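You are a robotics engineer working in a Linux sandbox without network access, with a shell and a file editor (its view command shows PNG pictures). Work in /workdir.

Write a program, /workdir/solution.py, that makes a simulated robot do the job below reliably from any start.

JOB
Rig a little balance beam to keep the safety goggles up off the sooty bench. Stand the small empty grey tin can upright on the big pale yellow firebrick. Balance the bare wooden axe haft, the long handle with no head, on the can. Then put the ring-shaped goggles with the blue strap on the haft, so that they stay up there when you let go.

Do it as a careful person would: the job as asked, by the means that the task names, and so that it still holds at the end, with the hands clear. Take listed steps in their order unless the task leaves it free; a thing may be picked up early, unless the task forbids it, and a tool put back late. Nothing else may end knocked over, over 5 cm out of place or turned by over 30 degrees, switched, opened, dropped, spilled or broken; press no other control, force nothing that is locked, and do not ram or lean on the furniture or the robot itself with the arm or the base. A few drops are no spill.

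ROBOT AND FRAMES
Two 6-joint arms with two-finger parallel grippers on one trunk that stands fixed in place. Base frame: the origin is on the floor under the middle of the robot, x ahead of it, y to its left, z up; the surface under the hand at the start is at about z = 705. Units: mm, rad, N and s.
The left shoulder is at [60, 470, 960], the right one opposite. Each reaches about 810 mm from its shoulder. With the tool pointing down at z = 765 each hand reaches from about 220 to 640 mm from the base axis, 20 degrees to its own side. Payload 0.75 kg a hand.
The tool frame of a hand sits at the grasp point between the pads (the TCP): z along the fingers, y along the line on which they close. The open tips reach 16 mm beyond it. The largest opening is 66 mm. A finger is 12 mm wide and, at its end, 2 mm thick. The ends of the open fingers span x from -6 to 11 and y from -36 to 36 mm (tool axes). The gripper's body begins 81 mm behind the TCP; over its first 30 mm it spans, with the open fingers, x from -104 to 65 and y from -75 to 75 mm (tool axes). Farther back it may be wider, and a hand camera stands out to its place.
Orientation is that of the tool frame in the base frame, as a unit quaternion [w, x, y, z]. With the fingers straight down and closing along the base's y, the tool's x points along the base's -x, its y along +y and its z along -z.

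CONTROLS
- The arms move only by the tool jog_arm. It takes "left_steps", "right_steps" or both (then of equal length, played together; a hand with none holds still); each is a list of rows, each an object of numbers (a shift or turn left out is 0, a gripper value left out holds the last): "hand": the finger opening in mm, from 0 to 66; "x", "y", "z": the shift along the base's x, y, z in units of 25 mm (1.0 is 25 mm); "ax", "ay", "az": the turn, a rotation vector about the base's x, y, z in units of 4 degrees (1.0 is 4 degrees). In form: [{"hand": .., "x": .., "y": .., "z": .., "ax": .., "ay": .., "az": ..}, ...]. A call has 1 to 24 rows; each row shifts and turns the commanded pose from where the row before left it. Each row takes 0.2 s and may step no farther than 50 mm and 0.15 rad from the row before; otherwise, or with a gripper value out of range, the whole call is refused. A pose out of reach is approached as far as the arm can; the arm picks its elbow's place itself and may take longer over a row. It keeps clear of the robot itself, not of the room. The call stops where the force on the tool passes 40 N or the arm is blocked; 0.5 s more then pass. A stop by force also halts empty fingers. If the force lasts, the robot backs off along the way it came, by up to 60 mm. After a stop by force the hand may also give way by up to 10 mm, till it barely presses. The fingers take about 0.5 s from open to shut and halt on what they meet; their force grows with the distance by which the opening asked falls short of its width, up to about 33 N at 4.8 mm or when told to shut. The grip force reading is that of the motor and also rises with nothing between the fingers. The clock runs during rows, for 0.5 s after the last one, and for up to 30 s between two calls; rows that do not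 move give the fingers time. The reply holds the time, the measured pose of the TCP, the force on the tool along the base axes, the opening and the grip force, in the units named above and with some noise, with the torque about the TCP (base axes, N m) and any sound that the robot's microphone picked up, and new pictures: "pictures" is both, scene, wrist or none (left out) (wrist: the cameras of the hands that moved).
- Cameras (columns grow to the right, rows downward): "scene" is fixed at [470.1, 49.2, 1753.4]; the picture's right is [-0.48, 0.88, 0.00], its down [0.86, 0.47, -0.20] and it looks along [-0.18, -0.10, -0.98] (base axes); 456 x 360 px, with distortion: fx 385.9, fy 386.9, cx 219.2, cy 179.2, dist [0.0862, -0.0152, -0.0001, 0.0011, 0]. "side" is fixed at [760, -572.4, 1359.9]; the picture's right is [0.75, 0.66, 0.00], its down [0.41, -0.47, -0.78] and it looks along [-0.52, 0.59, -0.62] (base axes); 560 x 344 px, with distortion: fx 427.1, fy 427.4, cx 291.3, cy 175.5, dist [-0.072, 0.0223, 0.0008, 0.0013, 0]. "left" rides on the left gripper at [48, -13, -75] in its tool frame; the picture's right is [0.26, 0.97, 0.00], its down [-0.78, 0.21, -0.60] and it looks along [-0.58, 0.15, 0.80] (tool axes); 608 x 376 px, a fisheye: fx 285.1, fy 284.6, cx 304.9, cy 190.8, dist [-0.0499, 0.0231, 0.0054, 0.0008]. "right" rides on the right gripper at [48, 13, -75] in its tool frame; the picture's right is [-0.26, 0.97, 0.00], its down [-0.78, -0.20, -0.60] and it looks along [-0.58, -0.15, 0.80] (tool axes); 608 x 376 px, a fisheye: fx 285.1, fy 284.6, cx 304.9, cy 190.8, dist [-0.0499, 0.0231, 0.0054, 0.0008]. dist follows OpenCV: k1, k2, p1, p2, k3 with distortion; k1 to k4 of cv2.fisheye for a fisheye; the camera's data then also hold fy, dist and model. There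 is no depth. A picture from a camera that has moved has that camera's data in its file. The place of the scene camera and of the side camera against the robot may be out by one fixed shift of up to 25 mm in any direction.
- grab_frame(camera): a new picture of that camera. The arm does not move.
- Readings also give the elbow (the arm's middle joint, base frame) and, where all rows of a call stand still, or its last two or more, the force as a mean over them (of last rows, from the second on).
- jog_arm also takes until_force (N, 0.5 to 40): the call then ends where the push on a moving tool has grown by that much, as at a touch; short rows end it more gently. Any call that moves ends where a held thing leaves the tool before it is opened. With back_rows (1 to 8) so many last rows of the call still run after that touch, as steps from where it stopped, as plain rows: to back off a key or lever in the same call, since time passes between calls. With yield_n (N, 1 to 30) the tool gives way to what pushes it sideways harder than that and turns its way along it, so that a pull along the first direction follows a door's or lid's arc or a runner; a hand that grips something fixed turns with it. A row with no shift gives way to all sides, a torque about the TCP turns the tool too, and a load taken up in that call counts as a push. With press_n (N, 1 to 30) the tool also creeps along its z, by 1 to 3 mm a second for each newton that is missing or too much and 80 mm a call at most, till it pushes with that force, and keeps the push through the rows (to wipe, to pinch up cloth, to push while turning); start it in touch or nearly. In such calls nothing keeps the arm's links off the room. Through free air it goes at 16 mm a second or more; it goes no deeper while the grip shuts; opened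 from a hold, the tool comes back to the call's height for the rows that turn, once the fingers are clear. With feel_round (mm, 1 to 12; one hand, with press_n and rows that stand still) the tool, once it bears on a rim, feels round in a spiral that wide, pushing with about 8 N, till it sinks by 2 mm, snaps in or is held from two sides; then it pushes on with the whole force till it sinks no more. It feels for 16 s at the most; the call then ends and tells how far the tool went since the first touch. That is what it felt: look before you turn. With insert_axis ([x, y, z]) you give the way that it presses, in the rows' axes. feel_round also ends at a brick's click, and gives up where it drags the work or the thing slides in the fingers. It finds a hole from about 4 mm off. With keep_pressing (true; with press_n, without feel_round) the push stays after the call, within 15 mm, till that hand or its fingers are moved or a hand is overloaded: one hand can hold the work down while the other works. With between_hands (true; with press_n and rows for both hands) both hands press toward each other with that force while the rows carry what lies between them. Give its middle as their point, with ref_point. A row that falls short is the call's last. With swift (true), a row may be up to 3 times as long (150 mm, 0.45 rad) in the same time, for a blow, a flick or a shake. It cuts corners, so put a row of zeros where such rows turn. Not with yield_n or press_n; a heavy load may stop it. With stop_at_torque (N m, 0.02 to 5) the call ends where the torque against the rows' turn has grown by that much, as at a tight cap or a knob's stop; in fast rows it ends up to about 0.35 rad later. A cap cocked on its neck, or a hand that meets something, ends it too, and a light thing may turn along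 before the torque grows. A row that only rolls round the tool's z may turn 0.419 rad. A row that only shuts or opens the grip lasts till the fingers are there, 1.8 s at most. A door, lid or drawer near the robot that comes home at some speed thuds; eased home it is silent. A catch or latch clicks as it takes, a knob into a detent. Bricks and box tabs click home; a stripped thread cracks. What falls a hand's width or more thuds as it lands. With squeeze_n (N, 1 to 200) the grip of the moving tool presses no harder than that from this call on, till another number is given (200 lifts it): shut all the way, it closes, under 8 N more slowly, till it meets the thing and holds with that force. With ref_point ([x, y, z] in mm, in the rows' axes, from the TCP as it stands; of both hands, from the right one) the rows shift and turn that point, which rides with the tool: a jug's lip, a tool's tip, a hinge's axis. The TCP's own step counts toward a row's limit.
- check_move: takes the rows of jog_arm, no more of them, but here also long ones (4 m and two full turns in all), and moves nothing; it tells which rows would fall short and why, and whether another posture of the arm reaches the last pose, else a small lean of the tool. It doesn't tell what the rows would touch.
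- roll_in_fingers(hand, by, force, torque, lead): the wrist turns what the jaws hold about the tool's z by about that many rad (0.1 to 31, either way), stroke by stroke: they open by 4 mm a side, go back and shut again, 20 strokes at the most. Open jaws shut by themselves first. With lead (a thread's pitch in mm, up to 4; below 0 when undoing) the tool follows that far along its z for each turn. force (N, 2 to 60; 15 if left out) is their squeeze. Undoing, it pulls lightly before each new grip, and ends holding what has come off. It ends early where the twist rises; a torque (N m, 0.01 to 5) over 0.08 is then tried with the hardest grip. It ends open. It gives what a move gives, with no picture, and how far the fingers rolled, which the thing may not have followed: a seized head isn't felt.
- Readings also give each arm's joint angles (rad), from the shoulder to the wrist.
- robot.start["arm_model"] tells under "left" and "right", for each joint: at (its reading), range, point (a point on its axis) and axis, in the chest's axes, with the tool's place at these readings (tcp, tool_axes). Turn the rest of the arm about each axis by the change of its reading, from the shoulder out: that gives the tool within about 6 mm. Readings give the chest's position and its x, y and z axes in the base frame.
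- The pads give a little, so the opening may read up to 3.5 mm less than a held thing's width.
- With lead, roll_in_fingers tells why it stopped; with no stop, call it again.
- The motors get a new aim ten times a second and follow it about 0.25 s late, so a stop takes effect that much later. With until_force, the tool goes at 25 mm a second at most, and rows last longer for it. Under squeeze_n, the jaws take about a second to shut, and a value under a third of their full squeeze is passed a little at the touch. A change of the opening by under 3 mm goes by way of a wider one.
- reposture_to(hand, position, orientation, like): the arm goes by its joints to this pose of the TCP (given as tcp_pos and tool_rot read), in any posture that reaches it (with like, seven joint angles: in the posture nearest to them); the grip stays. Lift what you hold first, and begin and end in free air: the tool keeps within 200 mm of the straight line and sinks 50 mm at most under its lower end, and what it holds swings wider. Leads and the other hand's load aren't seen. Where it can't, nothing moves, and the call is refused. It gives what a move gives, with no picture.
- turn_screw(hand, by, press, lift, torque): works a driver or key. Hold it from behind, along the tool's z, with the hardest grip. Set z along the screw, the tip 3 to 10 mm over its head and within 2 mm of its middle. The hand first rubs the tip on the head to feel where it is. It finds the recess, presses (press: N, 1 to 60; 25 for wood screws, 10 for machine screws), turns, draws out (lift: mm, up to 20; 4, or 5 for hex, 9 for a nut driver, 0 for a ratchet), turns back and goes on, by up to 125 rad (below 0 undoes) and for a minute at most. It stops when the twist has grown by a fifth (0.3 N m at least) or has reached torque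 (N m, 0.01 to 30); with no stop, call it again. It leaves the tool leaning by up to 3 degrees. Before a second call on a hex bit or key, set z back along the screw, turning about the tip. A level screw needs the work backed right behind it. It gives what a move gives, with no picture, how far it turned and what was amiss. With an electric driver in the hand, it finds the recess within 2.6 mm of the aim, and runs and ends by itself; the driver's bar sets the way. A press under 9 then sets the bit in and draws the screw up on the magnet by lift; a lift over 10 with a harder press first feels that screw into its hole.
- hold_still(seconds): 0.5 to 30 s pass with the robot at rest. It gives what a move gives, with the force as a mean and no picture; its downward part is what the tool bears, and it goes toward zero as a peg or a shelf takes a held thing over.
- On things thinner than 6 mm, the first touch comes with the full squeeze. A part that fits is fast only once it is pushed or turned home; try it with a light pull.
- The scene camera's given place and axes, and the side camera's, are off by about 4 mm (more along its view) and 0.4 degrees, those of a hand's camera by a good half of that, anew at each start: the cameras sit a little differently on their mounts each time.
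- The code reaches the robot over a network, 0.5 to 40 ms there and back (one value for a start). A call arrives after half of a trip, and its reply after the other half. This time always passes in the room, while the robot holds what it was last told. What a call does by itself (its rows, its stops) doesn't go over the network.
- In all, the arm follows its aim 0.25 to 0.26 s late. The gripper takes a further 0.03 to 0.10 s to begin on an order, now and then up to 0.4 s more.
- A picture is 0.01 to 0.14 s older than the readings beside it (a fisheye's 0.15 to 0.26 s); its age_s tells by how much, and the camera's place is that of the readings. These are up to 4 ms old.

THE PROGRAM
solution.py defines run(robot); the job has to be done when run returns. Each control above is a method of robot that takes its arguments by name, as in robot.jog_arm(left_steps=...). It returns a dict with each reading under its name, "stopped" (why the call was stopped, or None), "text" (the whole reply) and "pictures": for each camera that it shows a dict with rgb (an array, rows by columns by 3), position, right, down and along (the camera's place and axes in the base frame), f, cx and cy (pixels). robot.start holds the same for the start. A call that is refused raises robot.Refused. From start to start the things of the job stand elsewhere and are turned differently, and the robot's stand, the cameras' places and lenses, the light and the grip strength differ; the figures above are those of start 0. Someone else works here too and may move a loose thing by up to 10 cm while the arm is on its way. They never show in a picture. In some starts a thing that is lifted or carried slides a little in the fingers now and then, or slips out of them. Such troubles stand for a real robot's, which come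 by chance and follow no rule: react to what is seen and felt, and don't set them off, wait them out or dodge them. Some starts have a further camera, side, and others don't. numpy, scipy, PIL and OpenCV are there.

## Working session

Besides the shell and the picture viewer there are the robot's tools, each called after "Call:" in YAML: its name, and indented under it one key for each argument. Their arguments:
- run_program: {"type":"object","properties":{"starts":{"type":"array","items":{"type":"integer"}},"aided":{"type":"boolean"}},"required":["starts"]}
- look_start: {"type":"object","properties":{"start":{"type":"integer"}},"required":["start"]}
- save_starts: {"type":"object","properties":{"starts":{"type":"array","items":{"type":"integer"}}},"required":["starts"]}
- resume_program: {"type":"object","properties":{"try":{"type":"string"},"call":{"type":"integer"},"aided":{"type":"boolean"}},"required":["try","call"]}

Start 0 reads:
time: 0.0
left_tcp_pos: [283.6, 61.0, 1046.4]
left_tool_rot: [-0.004, 0.001, 1.0, 0.006]
left_contact_force: [-0.1, 0.9, -0.3]
left_moment: [-0.08, 0.0, 0.01]
left_grip_width: 66.0
left_grasp_force: 0.0
left_joint angles: [1.07, 0.396, 0.0, 1.066, 0.0, 1.693, 1.068]
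left_elbow: [142.1, 319.3, 1213.9]
right_tcp_pos: [308.1, -174.8, 1079.8]
right_tool_rot: [-0.003, 0.0, 1.0, -0.004]
right_contact_force: [0.1, -0.3, 0.5]
right_moment: [-0.02, -0.02, 0.03]
right_grip_width: 65.7
right_grasp_force: 0.0
right_joint angles: [0.873, 0.101, 0.0, 1.381, 0.0, 1.672, 0.871]
right_elbow: [116.6, -401.6, 1252.3]
chest position: [0.0, 0.1, 960.1]
chest axes: [[1.0, -0.0002, 0.0], [0.0002, 1.0, 0.0], [0.0, 0.0, 1.0]]
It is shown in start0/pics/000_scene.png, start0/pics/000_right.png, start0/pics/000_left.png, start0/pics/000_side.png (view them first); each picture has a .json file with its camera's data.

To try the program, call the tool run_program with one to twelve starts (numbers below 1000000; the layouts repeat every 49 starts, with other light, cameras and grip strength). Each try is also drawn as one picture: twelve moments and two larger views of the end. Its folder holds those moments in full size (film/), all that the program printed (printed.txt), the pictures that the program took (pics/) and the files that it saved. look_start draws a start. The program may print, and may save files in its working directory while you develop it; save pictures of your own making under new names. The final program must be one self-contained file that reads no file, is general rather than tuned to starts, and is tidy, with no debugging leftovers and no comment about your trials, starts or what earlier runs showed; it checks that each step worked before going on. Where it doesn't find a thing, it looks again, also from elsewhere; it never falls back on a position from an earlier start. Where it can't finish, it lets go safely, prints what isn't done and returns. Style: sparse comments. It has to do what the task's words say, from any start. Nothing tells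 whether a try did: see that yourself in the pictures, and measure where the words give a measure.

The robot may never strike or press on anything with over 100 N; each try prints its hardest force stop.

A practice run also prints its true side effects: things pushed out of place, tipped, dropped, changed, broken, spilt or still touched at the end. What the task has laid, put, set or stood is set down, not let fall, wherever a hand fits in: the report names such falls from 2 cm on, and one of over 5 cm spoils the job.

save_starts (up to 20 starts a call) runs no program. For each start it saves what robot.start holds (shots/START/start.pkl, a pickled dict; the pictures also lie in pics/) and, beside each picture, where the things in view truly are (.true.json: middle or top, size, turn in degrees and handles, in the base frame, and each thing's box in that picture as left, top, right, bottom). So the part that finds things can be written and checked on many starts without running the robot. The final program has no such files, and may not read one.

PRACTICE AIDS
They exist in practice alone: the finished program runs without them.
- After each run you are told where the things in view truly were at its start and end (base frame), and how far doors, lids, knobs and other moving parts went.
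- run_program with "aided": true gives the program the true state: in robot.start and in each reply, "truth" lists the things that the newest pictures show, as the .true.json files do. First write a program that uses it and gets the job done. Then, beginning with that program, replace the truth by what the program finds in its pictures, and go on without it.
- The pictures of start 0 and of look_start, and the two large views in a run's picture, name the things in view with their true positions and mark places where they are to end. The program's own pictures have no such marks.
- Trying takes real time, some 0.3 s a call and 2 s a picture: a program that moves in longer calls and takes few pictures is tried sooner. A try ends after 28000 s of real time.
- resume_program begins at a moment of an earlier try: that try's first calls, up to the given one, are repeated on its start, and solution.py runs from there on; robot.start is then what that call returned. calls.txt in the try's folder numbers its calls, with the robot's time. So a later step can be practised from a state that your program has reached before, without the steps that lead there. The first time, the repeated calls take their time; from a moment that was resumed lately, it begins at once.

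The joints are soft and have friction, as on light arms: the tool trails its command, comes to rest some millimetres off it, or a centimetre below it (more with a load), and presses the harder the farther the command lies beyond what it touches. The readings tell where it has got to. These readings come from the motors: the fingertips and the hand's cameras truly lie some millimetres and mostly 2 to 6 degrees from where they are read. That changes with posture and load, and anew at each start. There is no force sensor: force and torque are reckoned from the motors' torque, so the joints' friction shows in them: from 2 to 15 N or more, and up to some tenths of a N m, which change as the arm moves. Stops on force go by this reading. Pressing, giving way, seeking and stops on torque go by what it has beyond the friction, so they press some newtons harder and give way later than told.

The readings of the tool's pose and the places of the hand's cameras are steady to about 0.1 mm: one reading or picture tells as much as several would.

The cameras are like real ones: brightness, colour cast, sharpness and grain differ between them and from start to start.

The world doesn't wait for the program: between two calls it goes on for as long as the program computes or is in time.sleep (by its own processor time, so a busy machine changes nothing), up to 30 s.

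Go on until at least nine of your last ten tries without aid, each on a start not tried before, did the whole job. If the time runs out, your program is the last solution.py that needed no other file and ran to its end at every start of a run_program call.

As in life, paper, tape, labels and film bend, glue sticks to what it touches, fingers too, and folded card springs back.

```bash
cd /workdir && ls -laR . | head -50 && cat start0/pics/*.json && nproc && python3 -c "import cv2, scipy, numpy; print(cv2.__version__, scipy.__version__, numpy.__version__)"; pip list 2>/dev/null
```

```text
.:
total 16
drwxr-xr-x  4 agent agent 4096 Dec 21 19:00 .
drwxr-xr-x 22 root  root  4096 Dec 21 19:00 ..
drwxr-xr-x  2 agent agent 4096 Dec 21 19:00 pics
drwxr-xr-x  3 agent agent 4096 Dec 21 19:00 start0

./pics:
total 8
drwxr-xr-x 2 agent agent 4096 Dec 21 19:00 .
drwxr-xr-x 4 agent agent 4096 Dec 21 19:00 ..

./start0:
total 12
drwxr-xr-x 3 agent agent 4096 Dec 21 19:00 .
drwxr-xr-x 4 agent agent 4096 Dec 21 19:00 ..
drwxr-xr-x 2 agent agent 4096 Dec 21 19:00 pics

./start0/pics:
total 1152
drwxr-xr-x 2 agent agent   4096 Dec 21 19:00 .
drwxr-xr-x 3 agent agent   4096 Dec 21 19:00 ..
-rw-r--r-- 1 agent agent    268 Jan  1  1970 000_left.json
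-rw-r--r-- 1 agent agent 332616 Jan  1  1970 000_left.png
-rw-r--r-- 1 agent agent    275 Jan  1  1970 000_right.json
-rw-r--r-- 1 agent agent 295305 Jan  1  1970 000_right.png
-rw-r--r-- 1 agent agent    274 Jan  1  1970 000_scene.json
-rw-r--r-- 1 agent agent 225107 Jan  1  1970 000_scene.png
-rw-r--r-- 1 agent agent    273 Jan  1  1970 000_side.json
-rw-r--r-- 1 agent agent 292558 Jan  1  1970 000_side.png
{"position": [236.2, 47.9, 1121.8], "right": [-0.2532, 0.9673, 0.0143], "down": [0.781, 0.1957, 0.5931], "along": [0.5709, 0.1614, -0.805], "f": 285.1, "cx": 304.9, "cy": 190.8, "fy": 284.6, "dist": [-0.0499, 0.0231, 0.0054, 0.0008], "model": "fisheye", "age_s": 0.21}{"position": [260.8, -161.4, 1155.4], "right": [0.2565, 0.9665, -0.0109], "down": [0.7799, -0.2004, 0.5929], "along": [0.5709, -0.1605, -0.8052], "f": 285.1, "cx": 304.9, "cy": 190.8, "fy": 284.6, "dist": [-0.0499, 0.0231, 0.0054, 0.0008], "model": "fisheye", "age_s": 0.166}{"position": [470.1, 49.2, 1753.4], "right": [-0.4832, 0.8755, 0.0], "down": [0.8577, 0.4733, -0.2009], "along": [-0.1759, -0.0971, -0.9796], "f": 385.9, "cx": 219.2, "cy": 179.2, "fy": 386.9, "dist": [0.0862, -0.0152, -0.0001, 0.0011, 0], "model": "radial", "age_s": 0.042}{"position": [760.0, -572.4, 1359.9], "right": [0.7501, 0.6613, 0.0], "down": [0.4104, -0.4655, -0.7841], "along": [-0.5186, 0.5882, -0.6206], "f": 427.1, "cx": 291.3, "cy": 175.5, "fy": 427.4, "dist": [-0.072, 0.0223, 0.0008, 0.0013, 0], "model": "radial", "age_s": 0.058}2
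4.12.0 1.16.1 2.3.5
```

View /workdir/start0/pics/000_scene.png

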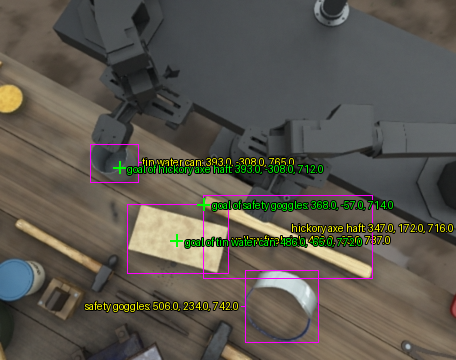

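View /workdir/start0/pics/000_side.png

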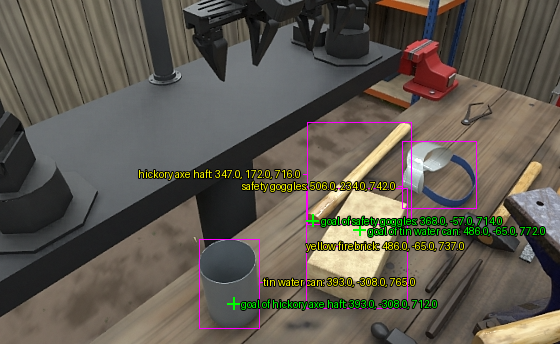

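View /workdir/start0/pics/000_left.png

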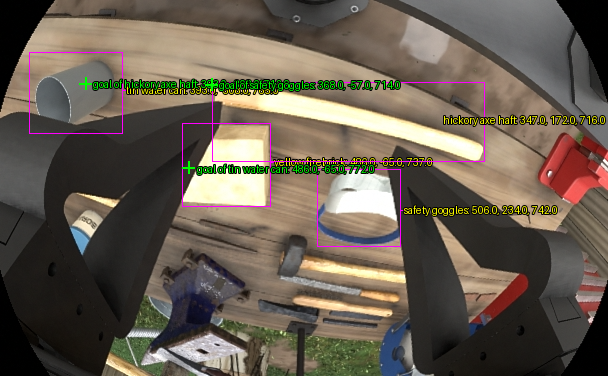

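View /workdir/start0/pics/000_right.png

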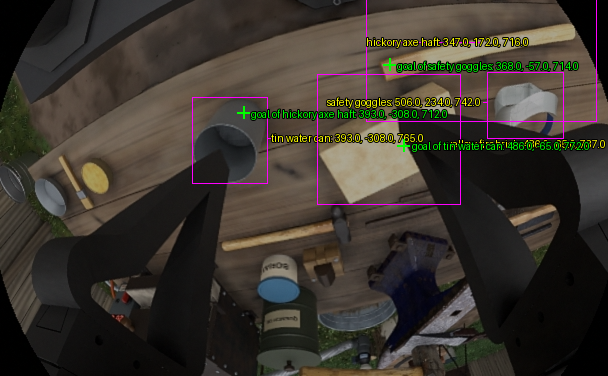

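Call:
save_starts:
  starts: [0,1,2,3,4,5,6,7,8,9,10,11,12,13,14,15,16,17,18,19]

```text
shots/0: start.pkl, pics/000_scene.true.json, pics/000_right.true.json, pics/000_left.true.json, pics/000_side.true.json
shots/1: start.pkl, pics/000_scene.true.json, pics/000_right.true.json, pics/000_left.true.json, pics/000_side.true.json
shots/2: start.pkl, pics/000_scene.true.json, pics/000_right.true.json, pics/000_left.true.json, pics/000_side.true.json
shots/3: start.pkl, pics/000_scene.true.json, pics/000_right.true.json, pics/000_left.true.json, pics/000_side.true.json
shots/4: start.pkl, pics/000_scene.true.json, pics/000_right.true.json, pics/000_left.true.json, pics/000_side.true.json
shots/5: start.pkl, pics/000_scene.true.json, pics/000_right.true.json, pics/000_left.true.json, pics/000_side.true.json
shots/6: start.pkl, pics/000_scene.true.json, pics/000_right.true.json, pics/000_left.true.json, pics/000_side.true.json
shots/7: start.pkl, pics/000_scene.true.json, pics/000_right.true.json, pics/000_left.true.json, pics/000_side.true.json
shots/8: start.pkl, pics/000_scene.true.json, pics/000_right.true.json, pics/000_left.true.json, pics/000_side.true.json
shots/9: start.pkl, pics/000_scene.true.json, pics/000_right.true.json, pics/000_left.true.json, pics/000_side.true.json
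shots/10: start.pkl, pics/000_scene.true.json, pics/000_right.true.json, pics/000_left.true.json, pics/000_side.true.json
shots/11: start.pkl, pics/000_scene.true.json, pics/000_right.true.json, pics/000_left.true.json, pics/000_side.true.json
shots/12: start.pkl, pics/000_scene.true.json, pics/000_right.true.json, pics/000_left.true.json, pics/000_side.true.json
shots/13: start.pkl, pics/000_scene.true.json, pics/000_right.true.json, pics/000_left.true.json, pics/000_side.true.json
shots/14: start.pkl, pics/000_scene.true.json, pics/000_right.true.json, pics/000_left.true.json, pics/000_side.true.json
shots/15: start.pkl, pics/000_scene.true.json, pics/000_right.true.json, pics/000_left.true.json, pics/000_side.true.json
shots/16: start.pkl, pics/000_scene.true.json, pics/000_right.true.json, pics/000_left.true.json, pics/000_side.true.json
shots/17: start.pkl, pics/000_scene.true.json, pics/000_right.true.json, pics/000_left.true.json, pics/000_side.true.json
shots/18: start.pkl, pics/000_scene.true.json, pics/000_right.true.json, pics/000_left.true.json, pics/000_side.true.json
shots/19: start.pkl, pics/000_scene.true.json, pics/000_right.true.json, pics/000_left.true.json, pics/000_side.true.json
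```

```bash
cd /workdir && ls -R shots/0; for f in shots/0/pics/*.true.json; do echo $f; cat $f; echo; done; python3 -c "
import pickle
d=pickle.load(open('shots/0/start.pkl','rb'))
for k,v in d.items():
    if k=='pictures':
        for c,p in v.items(): print(c,{a:(b.shape if hasattr(b,'shape') else b) for a,b in p.items()})
    else: print(k,':',v)
"
```

```text
shots/0:
pics
start.pkl

shots/0/pics:
000_left.json
000_left.png
000_left.true.json
000_right.json
000_right.png
000_right.true.json
000_scene.json
000_scene.png
000_scene.true.json
000_side.json
000_side.png
000_side.true.json
shots/0/pics/000_left.true.json
{"time_s": 0.0, "things": [{"name": "tin water can", "centre": [393.0, -308.0, 765.0], "size": [90.0, 90.0, 120.0], "yaw": -74.0, "tilt": 0, "foot_top_z": [705.0, 825.0], "box": [29, 52, 122, 133]}, {"name": "yellow firebrick", "centre": [486.0, -65.0, 737.0], "size": [230.0, 114.0, 64.0], "yaw": -76.0, "tilt": 0, "foot_top_z": [705.0, 769.0], "box": [182, 123, 270, 206]}, {"name": "hickory axe haft", "centre": [347.0, 172.0, 716.0], "size": [460.0, 35.0, 23.0], "yaw": 95.0, "tilt": 5, "foot_top_z": [703.0, 729.0], "box": [212, 82, 484, 161]}, {"name": "safety goggles", "centre": [506.0, 234.0, 742.0], "size": [164.0, 159.0, 76.0], "yaw": -88.0, "tilt": 1, "foot_top_z": [704.0, 781.0], "box": [317, 169, 400, 246]}]}
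shots/0/pics/000_right.true.json
{"time_s": 0.0, "things": [{"name": "tin water can", "centre": [393.0, -308.0, 765.0], "size": [90.0, 90.0, 120.0], "yaw": -74.0, "tilt": 0, "foot_top_z": [705.0, 825.0], "box": [192, 97, 267, 183]}, {"name": "yellow firebrick", "centre": [486.0, -65.0, 737.0], "size": [230.0, 114.0, 64.0], "yaw": -76.0, "tilt": 0, "foot_top_z": [705.0, 769.0], "box": [317, 74, 460, 204]}, {"name": "hickory axe haft", "centre": [347.0, 172.0, 716.0], "size": [460.0, 35.0, 23.0], "yaw": 95.0, "tilt": 5, "foot_top_z": [703.0, 729.0], "box": [366, -37, 596, 121]}, {"name": "safety goggles", "centre": [506.0, 234.0, 742.0], "size": [164.0, 159.0, 76.0], "yaw": -88.0, "tilt": 1, "foot_top_z": [704.0, 781.0], "box": [487, 72, 563, 138]}]}
shots/0/pics/000_scene.true.json
{"time_s": 0.0, "things": [{"name": "tin water can", "centre": [393.0, -308.0, 765.0], "size": [90.0, 90.0, 120.0], "yaw": -74.0, "tilt": 0, "foot_top_z": [705.0, 825.0], "box": [90, 144, 138, 182]}, {"name": "yellow firebrick", "centre": [486.0, -65.0, 737.0], "size": [230.0, 114.0, 64.0], "yaw": -76.0, "tilt": 0, "foot_top_z": [705.0, 769.0], "box": [127, 204, 228, 273]}, {"name": "hickory axe haft", "centre": [347.0, 172.0, 716.0], "size": [460.0, 35.0, 23.0], "yaw": 95.0, "tilt": 5, "foot_top_z": [703.0, 729.0], "box": [203, 195, 372, 278]}, {"name": "safety goggles", "centre": [506.0, 234.0, 742.0], "size": [164.0, 159.0, 76.0], "yaw": -88.0, "tilt": 1, "foot_top_z": [704.0, 781.0], "box": [245, 270, 318, 342]}]}
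shots/0/pics/000_side.true.json
{"time_s": 0.0, "things": [{"name": "tin water can", "centre": [393.0, -308.0, 765.0], "size": [90.0, 90.0, 120.0], "yaw": -74.0, "tilt": 0, "foot_top_z": [705.0, 825.0], "box": [199, 239, 259, 328]}, {"name": "yellow firebrick", "centre": [486.0, -65.0, 737.0], "size": [230.0, 114.0, 64.0], "yaw": -76.0, "tilt": 0, "foot_top_z": [705.0, 769.0], "box": [306, 188, 407, 308]}, {"name": "hickory axe haft", "centre": [347.0, 172.0, 716.0], "size": [460.0, 35.0, 23.0], "yaw": 95.0, "tilt": 5, "foot_top_z": [703.0, 729.0], "box": [307, 122, 411, 224]}, {"name": "safety goggles", "centre": [506.0, 234.0, 742.0], "size": [164.0, 159.0, 76.0], "yaw": -88.0, "tilt": 1, "foot_top_z": [704.0, 781.0], "box": [402, 141, 476, 208]}]}
stopped : None
text : time: 0.0
left_tcp_pos: [283.6, 61.0, 1046.4]
left_tool_rot: [-0.004, 0.001, 1.0, 0.006]
left_contact_force: [-0.1, 0.9, -0.3]
left_moment: [-0.08, 0.0, 0.01]
left_grip_width: 66.0
left_grasp_force: 0.0
left_joint angles: [1.07, 0.396, 0.0, 1.066, 0.0, 1.693, 1.068]
left_elbow: [142.1, 319.3, 1213.9]
right_tcp_pos: [308.1, -174.8, 1079.8]
right_tool_rot: [-0.003, 0.0, 1.0, -0.004]
right_contact_force: [0.1, -0.3, 0.5]
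right_moment: [-0.02, -0.02, 0.03]
right_grip_width: 65.7
right_grasp_force: 0.0
right_joint angles: [0.873, 0.101, 0.0, 1.381, 0.0, 1.672, 0.871]
right_elbow: [116.6, -401.6, 1252.3]
chest position: [0.0, 0.1, 960.1]
chest axes: [[1.0, -0.0002, 0.0], [0.0002, 1.0, 0.0], [0.0, 0.0, 1.0]]
time : 0.0
left_tcp_pos : [283.6, 61.0, 1046.4]
left_tool_rot : [-0.004, 0.001, 1.0, 0.006]
left_contact_force : [-0.1, 0.9, -0.3]
left_moment : [-0.08, 0.0, 0.01]
left_grip_width : 66.0
left_grasp_force : 0.0
left_joint angles : [1.07, 0.396, 0.0, 1.066, 0.0, 1.693, 1.068]
left_elbow : [142.1, 319.3, 1213.9]
right_tcp_pos : [308.1, -174.8, 1079.8]
right_tool_rot : [-0.003, 0.0, 1.0, -0.004]
right_contact_force : [0.1, -0.3, 0.5]
right_moment : [-0.02, -0.02, 0.03]
right_grip_width : 65.7
right_grasp_force : 0.0
right_joint angles : [0.873, 0.101, 0.0, 1.381, 0.0, 1.672, 0.871]
right_elbow : [116.6, -401.6, 1252.3]
chest position : [0.0, 0.1, 960.1]
chest axes : [[1.0, -0.0002, 0.0], [0.0002, 1.0, 0.0], [0.0, 0.0, 1.0]]
scene {'position': (3,), 'right': (3,), 'down': (3,), 'along': (3,), 'f': 385.9, 'cx': 219.2, 'cy': 179.2, 'fy': 386.9, 'dist': (5,), 'model': 'radial', 'age_s': 0.042, 'rgb': (360, 456, 3)}
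right {'position': (3,), 'right': (3,), 'down': (3,), 'along': (3,), 'f': 285.1, 'cx': 304.9, 'cy': 190.8, 'fy': 284.6, 'dist': (4,), 'model': 'fisheye', 'age_s': 0.166, 'rgb': (376, 608, 3)}
left {'position': (3,), 'right': (3,), 'down': (3,), 'along': (3,), 'f': 285.1, 'cx': 304.9, 'cy': 190.8, 'fy': 284.6, 'dist': (4,), 'model': 'fisheye', 'age_s': 0.21, 'rgb': (376, 608, 3)}
side {'position': (3,), 'right': (3,), 'down': (3,), 'along': (3,), 'f': 427.1, 'cx': 291.3, 'cy': 175.5, 'fy': 427.4, 'dist': (5,), 'model': 'radial', 'age_s': 0.058, 'rgb': (344, 560, 3)}
arm_model : {'left': {'at': [1.07058, 0.39619, 0.0, 1.06709, 0.00052, 1.69332, 1.06884], 'range': [[-3.05433, 3.05433], [-1.81514, 1.22173], [0.0, 0.0], [0.03491, 3.10669], [-3.05433, 3.05433], [-1.8326, 2.19911], [-3.05433, 3.05433]], 'point': [[60.0, 470.0, -48.1], [60.0, 470.0, 0.0], [60.0, 470.0, 0.0], [141.9, 320.2, 253.8], [237.3, 145.7, 275.3], [285.0, 58.5, 286.0], [284.1, 59.8, 181.3]], 'axis': [[0.0, 0.0, -1.0], [0.8774, 0.4797, 0.0], [0.0, 0.0, 0.0], [0.8774, 0.4797, 0.0], [-0.4769, 0.8724, -0.1074], [0.8775, 0.4796, -0.0006], [0.0077, -0.0129, 0.9999]], 'slides': [False, False, False, False, False, False, False], 'tcp': [283.5, 61.1, 86.3], 'tool_axes': [[-1.0, 0.0009, 0.0069], [0.001, 0.9999, 0.0129], [-0.0069, 0.0129, -0.9999]]}, 'right': {'at': [0.87214, 0.10036, 0.0, 1.38038, -0.00035, 1.67237, 0.87022], 'range': [[-3.05433, 3.05433], [-1.81514, 1.22173], [0.0, 0.0], [0.03491, 3.10669], [-3.05433, 3.05433], [-1.8326, 2.19911], [-3.05433, 3.05433]], 'point': [[60.0, -470.0, -48.0], [60.0, -470.0, 0.0], [60.0, -470.0, 0.0], [117.4, -401.6, 292.5], [245.6, -249.1, 310.5], [309.6, -172.8, 319.5], [308.9, -173.8, 214.8]], 'axis': [[0.0, 0.0, 1.0], [-0.7657, 0.6432, 0.0], [0.0, 0.0, 0.0], [-0.7657, 0.6432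, 0.0], [0.6406, 0.7626, 0.09], [-0.7657, 0.6432, -0.0004], [-0.0071, -0.009, -0.9999]], 'slides': [False, False, False, False, False, False, False], 'tcp': [308.3, -174.6, 119.8], 'tool_axes': [[-1.0, -0.001, 0.0063], [-0.0011, 1.0, -0.009], [-0.0063, -0.009, -0.9999]]}}
```

Call:
save_starts:
  starts: [20,21,22,23,24,25,26,27,28,29,30,31,32,33,34,35,36,37,38,39]

```text
shots/20: start.pkl, pics/000_scene.true.json, pics/000_right.true.json, pics/000_left.true.json, pics/000_side.true.json
shots/21: start.pkl, pics/000_scene.true.json, pics/000_right.true.json, pics/000_left.true.json, pics/000_side.true.json
shots/22: start.pkl, pics/000_scene.true.json, pics/000_right.true.json, pics/000_left.true.json, pics/000_side.true.json
shots/23: start.pkl, pics/000_scene.true.json, pics/000_right.true.json, pics/000_left.true.json, pics/000_side.true.json
shots/24: start.pkl, pics/000_scene.true.json, pics/000_right.true.json, pics/000_left.true.json, pics/000_side.true.json
shots/25: start.pkl, pics/000_scene.true.json, pics/000_right.true.json, pics/000_left.true.json, pics/000_side.true.json
shots/26: start.pkl, pics/000_scene.true.json, pics/000_right.true.json, pics/000_left.true.json, pics/000_side.true.json
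shots/27: start.pkl, pics/000_scene.true.json, pics/000_right.true.json, pics/000_left.true.json, pics/000_side.true.json
shots/28: start.pkl, pics/000_scene.true.json, pics/000_right.true.json, pics/000_left.true.json, pics/000_side.true.json
shots/29: start.pkl, pics/000_scene.true.json, pics/000_right.true.json, pics/000_left.true.json, pics/000_side.true.json
shots/30: start.pkl, pics/000_scene.true.json, pics/000_right.true.json, pics/000_left.true.json, pics/000_side.true.json
shots/31: start.pkl, pics/000_scene.true.json, pics/000_right.true.json, pics/000_left.true.json, pics/000_side.true.json
shots/32: start.pkl, pics/000_scene.true.json, pics/000_right.true.json, pics/000_left.true.json, pics/000_side.true.json
shots/33: start.pkl, pics/000_scene.true.json, pics/000_right.true.json, pics/000_left.true.json, pics/000_side.true.json
shots/34: start.pkl, pics/000_scene.true.json, pics/000_right.true.json, pics/000_left.true.json, pics/000_side.true.json
shots/35: start.pkl, pics/000_scene.true.json, pics/000_right.true.json, pics/000_left.true.json, pics/000_side.true.json
shots/36: start.pkl, pics/000_scene.true.json, pics/000_right.true.json, pics/000_left.true.json, pics/000_side.true.json
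shots/37: start.pkl, pics/000_scene.true.json, pics/000_right.true.json, pics/000_left.true.json, pics/000_side.true.json
shots/38: start.pkl, pics/000_scene.true.json, pics/000_right.true.json, pics/000_left.true.json, pics/000_side.true.json
shots/39: start.pkl, pics/000_scene.true.json, pics/000_right.true.json, pics/000_left.true.json, pics/000_side.true.json
```

```bash
cd /workdir && cat > summ.py <<'E'
import json,glob,pickle,os,sys
for s in sorted(int(x) for x in os.listdir('shots')):
    th={}
    for f in glob.glob(f'shots/{s}/pics/*.true.json'):
        for t in json.load(open(f))['things']: th[t['name']]=t
    d=pickle.load(open(f'shots/{s}/start.pkl','rb'))
    print(s,list(d['pictures']),d['left_tcp_pos'],d['right_tcp_pos'],d['pictures']['scene']['position'],d['pictures']['scene']['rgb'].shape, d['pictures']['left']['rgb'].shape,d['pictures']['left']['model'])
    for n,t in sorted(th.items()): print('    ',n,t['centre'],t['size'],t['yaw'],t['tilt'],t['foot_top_z'])
E
python3 summ.py
```

```text
0 ['scene', 'right', 'left', 'side'] [283.6, 61.0, 1046.4] [308.1, -174.8, 1079.8] [ 470.1   49.2 1753.4] (360, 456, 3) (376, 608, 3) fisheye
     hickory axe haft [347.0, 172.0, 716.0] [460.0, 35.0, 23.0] 95.0 5 [703.0, 729.0]
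     safety goggles [506.0, 234.0, 742.0] [164.0, 159.0, 76.0] -88.0 1 [704.0, 781.0]
     tin water can [393.0, -308.0, 765.0] [90.0, 90.0, 120.0] -74.0 0 [705.0, 825.0]
     yellow firebrick [486.0, -65.0, 737.0] [230.0, 114.0, 64.0] -76.0 0 [705.0, 769.0]
1 ['scene', 'right', 'left', 'side'] [349.5, 60.2, 1023.5] [312.4, -166.5, 1070.5] [ 535.5  248.9 1731.6] (360, 456, 3) (376, 608, 3) fisheye
     centre punch [635.0, 50.0, 711.0] [14.0, 14.0, 120.0] 0.0 90 [702.0, 721.0]
     hickory axe haft [364.0, -214.0, 716.0] [460.0, 35.0, 23.0] -87.0 5 [703.0, 729.0]
     safety goggles [389.0, 286.0, 742.0] [164.0, 159.0, 76.0] 30.0 1 [704.0, 781.0]
     tin water can [475.0, -232.0, 765.0] [90.0, 90.0, 120.0] 92.0 0 [705.0, 825.0]
     yellow firebrick [500.0, 0.0, 737.0] [230.0, 114.0, 64.0] -90.0 0 [705.0, 769.0]
2 ['scene', 'right', 'left', 'side'] [281.8, 68.9, 1047.5] [387.5, -270.2, 1071.5] [ 345.1  324.3 1726.5] (360, 456, 3) (376, 608, 3) fisheye
     hickory axe haft [371.0, -230.0, 716.0] [460.0, 35.0, 23.0] -90.0 5 [703.0, 729.0]
     safety goggles [390.0, 283.0, 742.0] [164.0, 159.0, 76.0] 24.0 1 [704.0, 781.0]
     tin water can [493.0, -365.0, 765.0] [90.0, 90.0, 120.0] 70.0 0 [705.0, 825.0]
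     yellow firebrick [427.0, 95.0, 737.0] [230.0, 114.0, 64.0] 6.0 0 [705.0, 769.0]
3 ['scene', 'right', 'left', 'side'] [274.7, 94.2, 1075.5] [319.6, -152.9, 1022.7] [ 707.    84.8 1809.5] (360, 456, 3) (376, 608, 3) fisheye
     hickory axe haft [291.0, 313.0, 716.0] [460.0, 35.0, 23.0] 94.0 5 [703.0, 729.0]
     safety goggles [510.0, 295.0, 742.0] [164.0, 159.0, 76.0] -2.0 1 [704.0, 781.0]
     tin water can [493.0, -383.0, 765.0] [90.0, 90.0, 120.0] 116.0 0 [705.0, 825.0]
     yellow firebrick [494.0, 28.0, 737.0] [230.0, 114.0, 64.0] 90.0 0 [705.0, 769.0]
4 ['scene', 'right', 'left', 'side'] [353.4, 19.5, 962.8] [335.1, -250.3, 1055.7] [ 738.6   65.5 2035.4] (360, 456, 3) (376, 608, 3) fisheye
     centre punch [635.0, 0.0, 711.0] [14.0, 14.0, 120.0] 0.0 90 [702.0, 721.0]
     cross-pein hammer [665.0, 290.0, 721.0] [340.0, 115.0, 38.0] -90.0 1 [697.0, 744.0]
     hickory axe haft [339.0, -289.0, 716.0] [460.0, 35.0, 23.0] -83.0 5 [703.0, 729.0]
     round hot punch [680.0, -35.0, 714.0] [20.0, 20.0, 210.0] 0.0 90 [701.0, 727.0]
     safety goggles [429.0, 181.0, 742.0] [164.0, 159.0, 76.0] 88.0 1 [704.0, 781.0]
     tin water can [488.0, -281.0, 765.0] [90.0, 90.0, 120.0] 83.0 0 [705.0, 825.0]
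     yellow firebrick [503.0, -92.0, 737.0] [230.0, 114.0, 64.0] 102.0 0 [705.0, 769.0]
5 ['scene', 'right', 'left', 'side'] [329.9, 127.2, 1051.2] [375.2, -184.8, 1015.3] [ 575.6  262.8 1734.7] (360, 456, 3) (376, 608, 3) fisheye
     ball-pein hammer [650.0, -267.0, 717.0] [286.0, 100.0, 30.0] 90.0 1 [699.0, 736.0]
     hickory axe haft [324.0, 197.0, 716.0] [460.0, 35.0, 23.0] 84.0 5 [703.0, 729.0]
     safety goggles [483.0, 297.0, 742.0] [164.0, 159.0, 76.0] -87.0 1 [704.0, 781.0]
     tin water can [509.0, -300.0, 765.0] [90.0, 90.0, 120.0] 93.0 0 [705.0, 825.0]
     yellow firebrick [497.0, -59.0, 737.0] [230.0, 114.0, 64.0] 84.0 0 [705.0, 769.0]
6 ['scene', 'right', 'left', 'side'] [345.5, 78.5, 984.7] [364.6, -205.1, 997.8] [ 519.6  111.8 1821.3] (360, 456, 3) (376, 608, 3) fisheye
     ball-pein hammer [700.0, -267.0, 717.0] [286.0, 100.0, 30.0] 90.0 1 [699.0, 736.0]
     centre punch [685.0, 50.0, 711.0] [14.0, 14.0, 120.0] 0.0 90 [702.0, 721.0]
     hickory axe haft [421.0, -230.0, 716.0] [460.0, 35.0, 23.0] -90.0 5 [703.0, 729.0]
     safety goggles [529.0, 350.0, 742.0] [164.0, 159.0, 76.0] -142.0 1 [704.0, 781.0]
     tin water can [504.0, -344.0, 765.0] [90.0, 90.0, 120.0] -103.0 0 [705.0, 825.0]
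     yellow firebrick [550.0, 0.0, 737.0] [230.0, 114.0, 64.0] -90.0 0 [705.0, 769.0]
7 ['scene', 'right', 'left', 'side'] [351.9, 37.5, 1001.7] [423.2, -387.3, 1078.5] [ 593.2  -58.2 1734.8] (360, 456, 3) (376, 608, 3) fisheye
     beeswax tin [380.0, -620.0, 716.0] [80.0, 80.0, 22.0] -90.0 0 [705.0, 727.0]
     centre punch [635.0, 50.0, 711.0] [14.0, 14.0, 120.0] 0.0 90 [702.0, 721.0]
     cross-pein hammer [665.0, 340.0, 721.0] [340.0, 115.0, 38.0] -90.0 1 [697.0, 744.0]Traceback (most recent call last):
  File "/workdir/summ.py", line 8, in <module>
    for n,t in sorted(th.items()): print('    ',n,t['centre'],t['size'],t['yaw'],t['tilt'],t['foot_top_z'])
                                                              ~^^^^^^^^
KeyError: 'size'
```

Call:
save_starts:
  starts: [40,41,42,43,44,45,46,47,48,49,50,51,52,53,54,55,56,57,58,59]

```text
shots/40: start.pkl, pics/000_scene.true.json, pics/000_right.true.json, pics/000_left.true.json, pics/000_side.true.json
shots/41: start.pkl, pics/000_scene.true.json, pics/000_right.true.json, pics/000_left.true.json, pics/000_side.true.json
shots/42: start.pkl, pics/000_scene.true.json, pics/000_right.true.json, pics/000_left.true.json, pics/000_side.true.json
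shots/43: start.pkl, pics/000_scene.true.json, pics/000_right.true.json, pics/000_left.true.json, pics/000_side.true.json
shots/44: start.pkl, pics/000_scene.true.json, pics/000_right.true.json, pics/000_left.true.json, pics/000_side.true.json
shots/45: start.pkl, pics/000_scene.true.json, pics/000_right.true.json, pics/000_left.true.json, pics/000_side.true.json
shots/46: start.pkl, pics/000_scene.true.json, pics/000_right.true.json, pics/000_left.true.json, pics/000_side.true.json
shots/47: start.pkl, pics/000_scene.true.json, pics/000_right.true.json, pics/000_left.true.json, pics/000_side.true.json
shots/48: start.pkl, pics/000_scene.true.json, pics/000_right.true.json, pics/000_left.true.json, pics/000_side.true.json
shots/49: start.pkl, pics/000_scene.true.json, pics/000_right.true.json, pics/000_left.true.json, pics/000_side.true.json
shots/50: start.pkl, pics/000_scene.true.json, pics/000_right.true.json, pics/000_left.true.json, pics/000_side.true.json
shots/51: start.pkl, pics/000_scene.true.json, pics/000_right.true.json, pics/000_left.true.json, pics/000_side.true.json
shots/52: start.pkl, pics/000_scene.true.json, pics/000_right.true.json, pics/000_left.true.json, pics/000_side.true.json
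shots/53: start.pkl, pics/000_scene.true.json, pics/000_right.true.json, pics/000_left.true.json, pics/000_side.true.json
shots/54: start.pkl, pics/000_scene.true.json, pics/000_right.true.json, pics/000_left.true.json, pics/000_side.true.json
shots/55: start.pkl, pics/000_scene.true.json, pics/000_right.true.json, pics/000_left.true.json, pics/000_side.true.json
shots/56: start.pkl, pics/000_scene.true.json, pics/000_right.true.json, pics/000_left.true.json, pics/000_side.true.json
shots/57: start.pkl, pics/000_scene.true.json, pics/000_right.true.json, pics/000_left.true.json, pics/000_side.true.json
shots/58: start.pkl, pics/000_scene.true.json, pics/000_right.true.json, pics/000_left.true.json, pics/000_side.true.json
shots/59: start.pkl, pics/000_scene.true.json, pics/000_right.true.json, pics/000_left.true.json, pics/000_side.true.json
```

```bash
cd /workdir && cat > summ.py <<'E'
import json,glob,pickle,os,sys
N=['tin water can','yellow firebrick','hickory axe haft','safety goggles']
oth={}
for s in sorted(int(x) for x in os.listdir('shots')):
    th={}
    for f in glob.glob(f'shots/{s}/pics/*.true.json'):
        for t in json.load(open(f))['things']: th[t['name']]=t
    d=pickle.load(open(f'shots/{s}/start.pkl','rb'))
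    o=f"{s:2d} {'S' if 'side' in d['pictures'] else '-'} "
    for n in N:
        t=th.get(n)
        o+= ' | '+(f"{t['centre'][0]:4.0f} {t['centre'][1]:4.0f} y{t['yaw']:4.0f} {t['size'][0]:.0f} z{t['foot_top_z'][0]:.0f}" if t and 'size' in t else str(t))
    print(o)
    for n,t in th.items():
        if n not in N: oth.setdefault(n,[]).append((s,t))
for n,v in oth.items(): print(n,len(v),v[0])
E
python3 summ.py
```

```text
 0 S  |  393 -308 y -74 90 z705 |  486  -65 y -76 230 z705 |  347  172 y  95 460 z703 |  506  234 y -88 164 z704
 1 S  |  475 -232 y  92 90 z705 |  500    0 y -90 230 z705 |  364 -214 y -87 460 z703 |  389  286 y  30 164 z704
 2 S  |  493 -365 y  70 90 z705 |  427   95 y   6 230 z705 |  371 -230 y -90 460 z703 |  390  283 y  24 164 z704
 3 S  |  493 -383 y 116 90 z705 |  494   28 y  90 230 z705 |  291  313 y  94 460 z703 |  510  295 y  -2 164 z704
 4 S  |  488 -281 y  83 90 z705 |  503  -92 y 102 230 z705 |  339 -289 y -83 460 z703 |  429  181 y  88 164 z704
 5 S  |  509 -300 y  93 90 z705 |  497  -59 y  84 230 z705 |  324  197 y  84 460 z703 |  483  297 y -87 164 z704
 6 S  |  504 -344 y-103 90 z705 |  550    0 y -90 230 z705 |  421 -230 y -90 460 z703 |  529  350 y-142 164 z704
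 7 S  |  474 -337 y  -2 90 z705 |  494  -61 y  95 230 z705 |  310 -235 y -90 460 z703 |  481  223 y -62 164 z704
 8 S  |  505 -168 y -59 90 z705 |  507  142 y -97 230 z705 |  341  326 y  93 460 z703 |  482  360 y   3 164 z704
 9 S  |  436 -363 y-137 90 z705 |  518  -18 y -93 230 z705 |  372  251 y  91 460 z703 |  502  241 y  -8 164 z704
10 S  |  514 -345 y 136 90 z705 |  459   19 y 177 230 z705 |  338 -338 y-107 460 z703 |  410  229 y  33 164 z704
11 S  |  514 -149 y-179 90 z705 |  512   52 y -98 230 z705 |  340 -215 y-102 460 z703 |  401  339 y  60 164 z704
12 S  |  558 -235 y  85 90 z705 |  553  -37 y  92 230 z705 |  454 -271 y -88 460 z703 |  455  221 y 115 164 z704
13 S  |  433 -245 y  83 90 z705 |  463    8 y  92 230 z705 |  329  176 y  99 460 z703 |  498  226 y -91 164 z704
14 S  |  512 -270 y  97 90 z705 |  490  -46 y-107 230 z705 |  355 -262 y -92 460 z703 |  487  278 y  64 164 z704
15 S  |  570 -329 y  46 90 z705 |  564   -4 y  82 230 z705 |  402 -228 y -95 460 z703 |  505  332 y -36 164 z704
16 S  |  508 -367 y -89 90 z705 |  513  -18 y -77 230 z705 |  325 -288 y -85 460 z703 |  364  231 y  74 164 z704
17 S  |  510 -185 y  18 90 z705 |  491   50 y -93 230 z705 |  341  127 y  85 460 z703 |  490  289 y -86 164 z704
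18 S  |  516 -324 y 160 90 z705 |  527  -55 y 107 230 z705 |  355 -228 y -85 460 z703 |  503  270 y-105 164 z704
19 S  |  541 -321 y 149 90 z705 |  561  -80 y -90 230 z705 |  364 -312 y -83 460 z703 |  493  276 y 126 164 z704
20 S  |  537 -200 y  52 90 z705 |  546   61 y-100 230 z705 |  366 -134 y -93 460 z703 |  448  389 y 101 164 z704
21 S  |  463 -359 y  88 90 z705 |  499  -78 y  95 230 z705 |  331 -268 y -83 460 z703 |  428  255 y-117 164 z704
22 S  |  449 -283 y  52 90 z705 |  471   -4 y-109 230 z705 |  332  189 y  91 460 z703 |  489  377 y-104 164 z704
23 S  |  429 -376 y -94 90 z705 |  503  -95 y-102 230 z705 |  337  198 y  85 460 z703 |  499  174 y-177 164 z704
24 S  |  424 -246 y -22 90 z705 |  500    0 y -90 230 z705 |  365  195 y  92 460 z703 |  490  260 y   1 164 z704
25 S  |  518 -127 y  13 90 z705 |  503   79 y 112 230 z705 |  333  -87 y-101 460 z703 |  446  351 y 159 164 z704
26 S  |  508 -377 y -62 90 z705 |  519   97 y -96 230 z705 |  328 -124 y-105 460 z703 |  392  371 y   4 164 z704
27 S  |  482 -271 y   8 90 z705 |  460  -47 y 142 230 z705 |  292  244 y  92 460 z703 |  451  234 y 109 164 z704
28 S  |  513 -283 y  31 90 z705 |  503   29 y -88 230 z705 |  374 -190 y -81 460 z703 |  387  294 y-151 164 z704
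29 S  |  475 -336 y-174 90 z705 |  500  -50 y -90 230 z705 |  372 -256 y -89 460 z703 |  464  205 y 129 164 z704
30 S  |  504 -362 y -59 90 z705 |  486 -125 y  96 230 z705 |  371 -280 y -90 460 z703 |  410  233 y-111 164 z704
31 S  |  422 -245 y   6 90 z705 |  460  -46 y 107 230 z705 |  308  300 y  93 460 z703 |  501  237 y-177 164 z704
32 S  |  505 -348 y 152 90 z705 |  491 -130 y  82 230 z705 |  347 -318 y -80 460 z703 |  450  344 y 124 164 z704
33 S  |  570 -149 y -37 90 z705 |  550   50 y -90 230 z705 |  398 -203 y -77 460 z703 |  450  343 y-154 164 z704
34 S  |  554 -366 y-169 90 z705 |  503  -72 y -92 230 z705 |  381 -257 y -86 460 z703 |  543  264 y  -5 164 z704
35 S  |  507 -370 y   6 90 z705 |  484  -32 y  98 230 z705 |  371 -230 y -90 460 z703 |  468  336 y  13 164 z704
36 S  |  523 -188 y  68 90 z705 |  550   50 y -90 230 z705 |  391 -193 y -93 460 z703 |  413  289 y-144 164 z704
37 S  |  465 -290 y-150 90 z705 |  465  -43 y  93 230 z705 |  371 -230 y -90 460 z703 |  465  242 y-116 164 z704
38 S  |  561 -316 y -13 90 z705 |  513   15 y  93 230 z705 |  421 -230 y -90 460 z703 |  506  279 y 126 164 z704
39 S  |  432 -169 y  14 90 z705 |  467   73 y  88 230 z705 |  353  226 y  87 460 z703 |  490  330 y   2 164 z704
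40 S  |  567 -293 y 171 90 z705 |  550    0 y -90 230 z705 |  422 -199 y-100 460 z703 |  473  368 y -20 164 z704
41 S  |  499 -239 y  92 90 z705 |  566  -54 y  83 230 z705 |  355 -233 y -93 460 z703 |  482  288 y 146 164 z704
42 S  |  519 -282 y -80 90 z705 |  475  -24 y -48 230 z705 |  325  165 y  90 460 z703 |  468  273 y -10 164 z704
43 S  |  493 -215 y  55 90 z705 |  505   41 y 102 230 z705 |  318 -112 y -91 460 z703 |  387  310 y-149 164 z704
44 S  |  499 -292 y  92 90 z705 |  475    1 y -87 230 z705 |  324 -277 y -97 460 z703 |  398  280 y  71 164 z704
45 S  |  501 -188 y-108 90 z705 |  500    0 y -90 230 z705 |  369 -242 y-100 460 z703 |  486  300 y-179 164 z704
46 S  |  491 -258 y  87 90 z705 |  500   50 y -90 230 z705 |  368 -201 y -87 460 z703 |  475  310 y -76 164 z704
47 S  |  538 -340 y  80 90 z705 |  539   16 y  74 230 z705 |  396  242 y  87 460 z703 |  540  260 y   1 164 z704
48 S  |  504 -319 y  39 90 z705 |  499   16 y -87 230 z705 |  321  385 y 100 460 z703 |  504  266 y -86 164 z704
49 S  |  393 -308 y -74 90 z705 |  486  -65 y -76 230 z705 |  347  172 y  95 460 z703 |  506  234 y -88 164 z704
50 S  |  475 -232 y  92 90 z705 |  500    0 y -90 230 z705 |  364 -214 y -87 460 z703 |  389  286 y  30 164 z704
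51 S  |  493 -365 y  70 90 z705 |  427   95 y   6 230 z705 |  371 -230 y -90 460 z703 |  390  283 y  24 164 z704
52 S  |  493 -383 y 116 90 z705 |  494   28 y  90 230 z705 |  291  313 y  94 460 z703 |  510  295 y  -2 164 z704
53 S  |  488 -281 y  83 90 z705 |  503  -92 y 102 230 z705 |  339 -289 y -83 460 z703 |  429  181 y  88 164 z704
54 S  |  509 -300 y  93 90 z705 |  497  -59 y  84 230 z705 |  324  197 y  84 460 z703 |  483  297 y -87 164 z704
55 S  |  504 -344 y-103 90 z705 |  550    0 y -90 230 z705 |  421 -230 y -90 460 z703 |  529  350 y-142 164 z704
56 S  |  474 -337 y  -2 90 z705 |  494  -61 y  95 230 z705 |  310 -235 y -90 460 z703 |  481  223 y -62 164 z704
57 S  |  505 -168 y -59 90 z705 |  507  142 y -97 230 z705 |  341  326 y  93 460 z703 |  482  360 y   3 164 z704
58 S  |  436 -363 y-137 90 z705 |  518  -18 y -93 230 z705 |  372  251 y  91 460 z703 |  502  241 y  -8 164 z704
59 S  |  514 -345 y 136 90 z705 |  459   19 y 177 230 z705 |  338 -338 y-107 460 z703 |  410  229 y  33 164 z704
centre punch 38 (1, {'name': 'centre punch', 'centre': [635.0, 50.0, 711.0], 'size': [14.0, 14.0, 120.0], 'yaw': 0.0, 'tilt': 90, 'foot_top_z': [702.0, 721.0], 'box': [230, 195, 294, 213]})
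cross-pein hammer 26 (4, {'name': 'cross-pein hammer', 'centre': [665.0, 290.0, 721.0], 'size': [340.0, 115.0, 38.0], 'yaw': -90.0, 'tilt': 1, 'foot_top_z': [697.0, 744.0], 'box': [302, 247, 409, 304]})
round hot punch 20 (4, {'name': 'round hot punch', 'centre': [680.0, -35.0, 714.0], 'size': [20.0, 20.0, 210.0], 'yaw': 0.0, 'tilt': 90, 'foot_top_z': [701.0, 727.0], 'box': [167, 231, 282, 272]})
ball-pein hammer 29 (5, {'name': 'ball-pein hammer', 'centre': [650.0, -267.0, 717.0], 'size': [286.0, 100.0, 30.0], 'yaw': 90.0, 'tilt': 1, 'foot_top_z': [699.0, 736.0]})
forge door 6 (7, {'name': 'forge door', 'centre': [735.0, -600.0, 887.0], 'handles': [[692.0, -700.0, 890.0]], 'moves': 'turns', 'axis': [0.0, 0.0, -1.0], 'pivot': [730.0, -454.0, 885.0], 'now': 0.0, 'shut_open': [0.0, 100.0]})
beeswax tin 11 (7, {'name': 'beeswax tin', 'centre': [380.0, -620.0, 716.0], 'size': [80.0, 80.0, 22.0], 'yaw': -90.0, 'tilt': 0, 'foot_top_z': [705.0, 727.0]})
flat file 1 (8, {'name': 'flat file', 'centre': [745.0, 390.0, 714.0], 'size': [310.0, 24.0, 24.0], 'yaw': -90.0, 'tilt': 2, 'foot_top_z': [696.0, 732.0], 'box': [236, 216, 399, 255]})
lid 10 (14, {'name': 'lid', 'centre': [755.0, -310.0, 781.0], 'size': [96.0, 96.0, 10.0], 'yaw': -90.0, 'tilt': 0, 'foot_top_z': [776.0, 786.0], 'box': [65, 219, 95, 252]})
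borax tub 6 (14, {'name': 'borax tub', 'centre': [755.0, -310.0, 744.0], 'size': [88.0, 88.0, 77.0], 'yaw': -90.0, 'tilt': 0, 'foot_top_z': [705.0, 782.0], 'box': [72, 208, 112, 233]})
bottom fuller 8 (14, {'name': 'bottom fuller', 'centre': [750.0, -200.0, 749.0], 'size': [40.0, 44.0, 70.0], 'yaw': -90.0, 'tilt': 0, 'foot_top_z': [714.0, 784.0]})
flux dish 1 (40, {'name': 'flux dish', 'centre': [420.0, -830.0, 721.0], 'size': [120.0, 117.0, 31.0], 'yaw': -90.0, 'tilt': 0, 'foot_top_z': [705.0, 736.0]})
wax brush 1 (40, {'name': 'wax brush', 'centre': [422.0, -716.0, 711.0], 'size': [155.0, 30.0, 12.0], 'yaw': -5.0, 'tilt': 0, 'foot_top_z': [705.0, 717.0]})
```

```bash
cd /workdir && mkdir -p v && cat > mont.py <<'E'
import sys,pickle,cv2,numpy as np
def mont(ims,cols):
    h=max(i.shape[0] for i in ims);w=max(i.shape[1] for i in ims)
    rows=(len(ims)+cols-1)//cols
    M=np.zeros((rows*h,cols*w,3),np.uint8)
    for k,i in enumerate(ims): M[k//cols*h:k//cols*h+i.shape[0],k%cols*w:k%cols*w+i.shape[1]]=i
    return M
if __name__=='__main__':
    cam=sys.argv[1];a,b=int(sys.argv[2]),int(sys.argv[3]);cols=int(sys.argv[4])
    ims=[]
    for s in range(a,b):
        d=pickle.load(open(f'shots/{s}/start.pkl','rb'))
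        im=d['pictures'][cam]['rgb'][...,::-1].copy()
        cv2.putText(im,str(s),(5,20),0,0.7,(0,255,0),2);ims.append(im)
    cv2.imwrite(f'v/m_{cam}_{a}.png',mont(ims,cols))
E
python3 mont.py scene 0 12 4; python3 mont.py side 0 12 3; python3 mont.py left 0 9 3; python3 mont.py right 0 9 3
```

```text
(no output)
```

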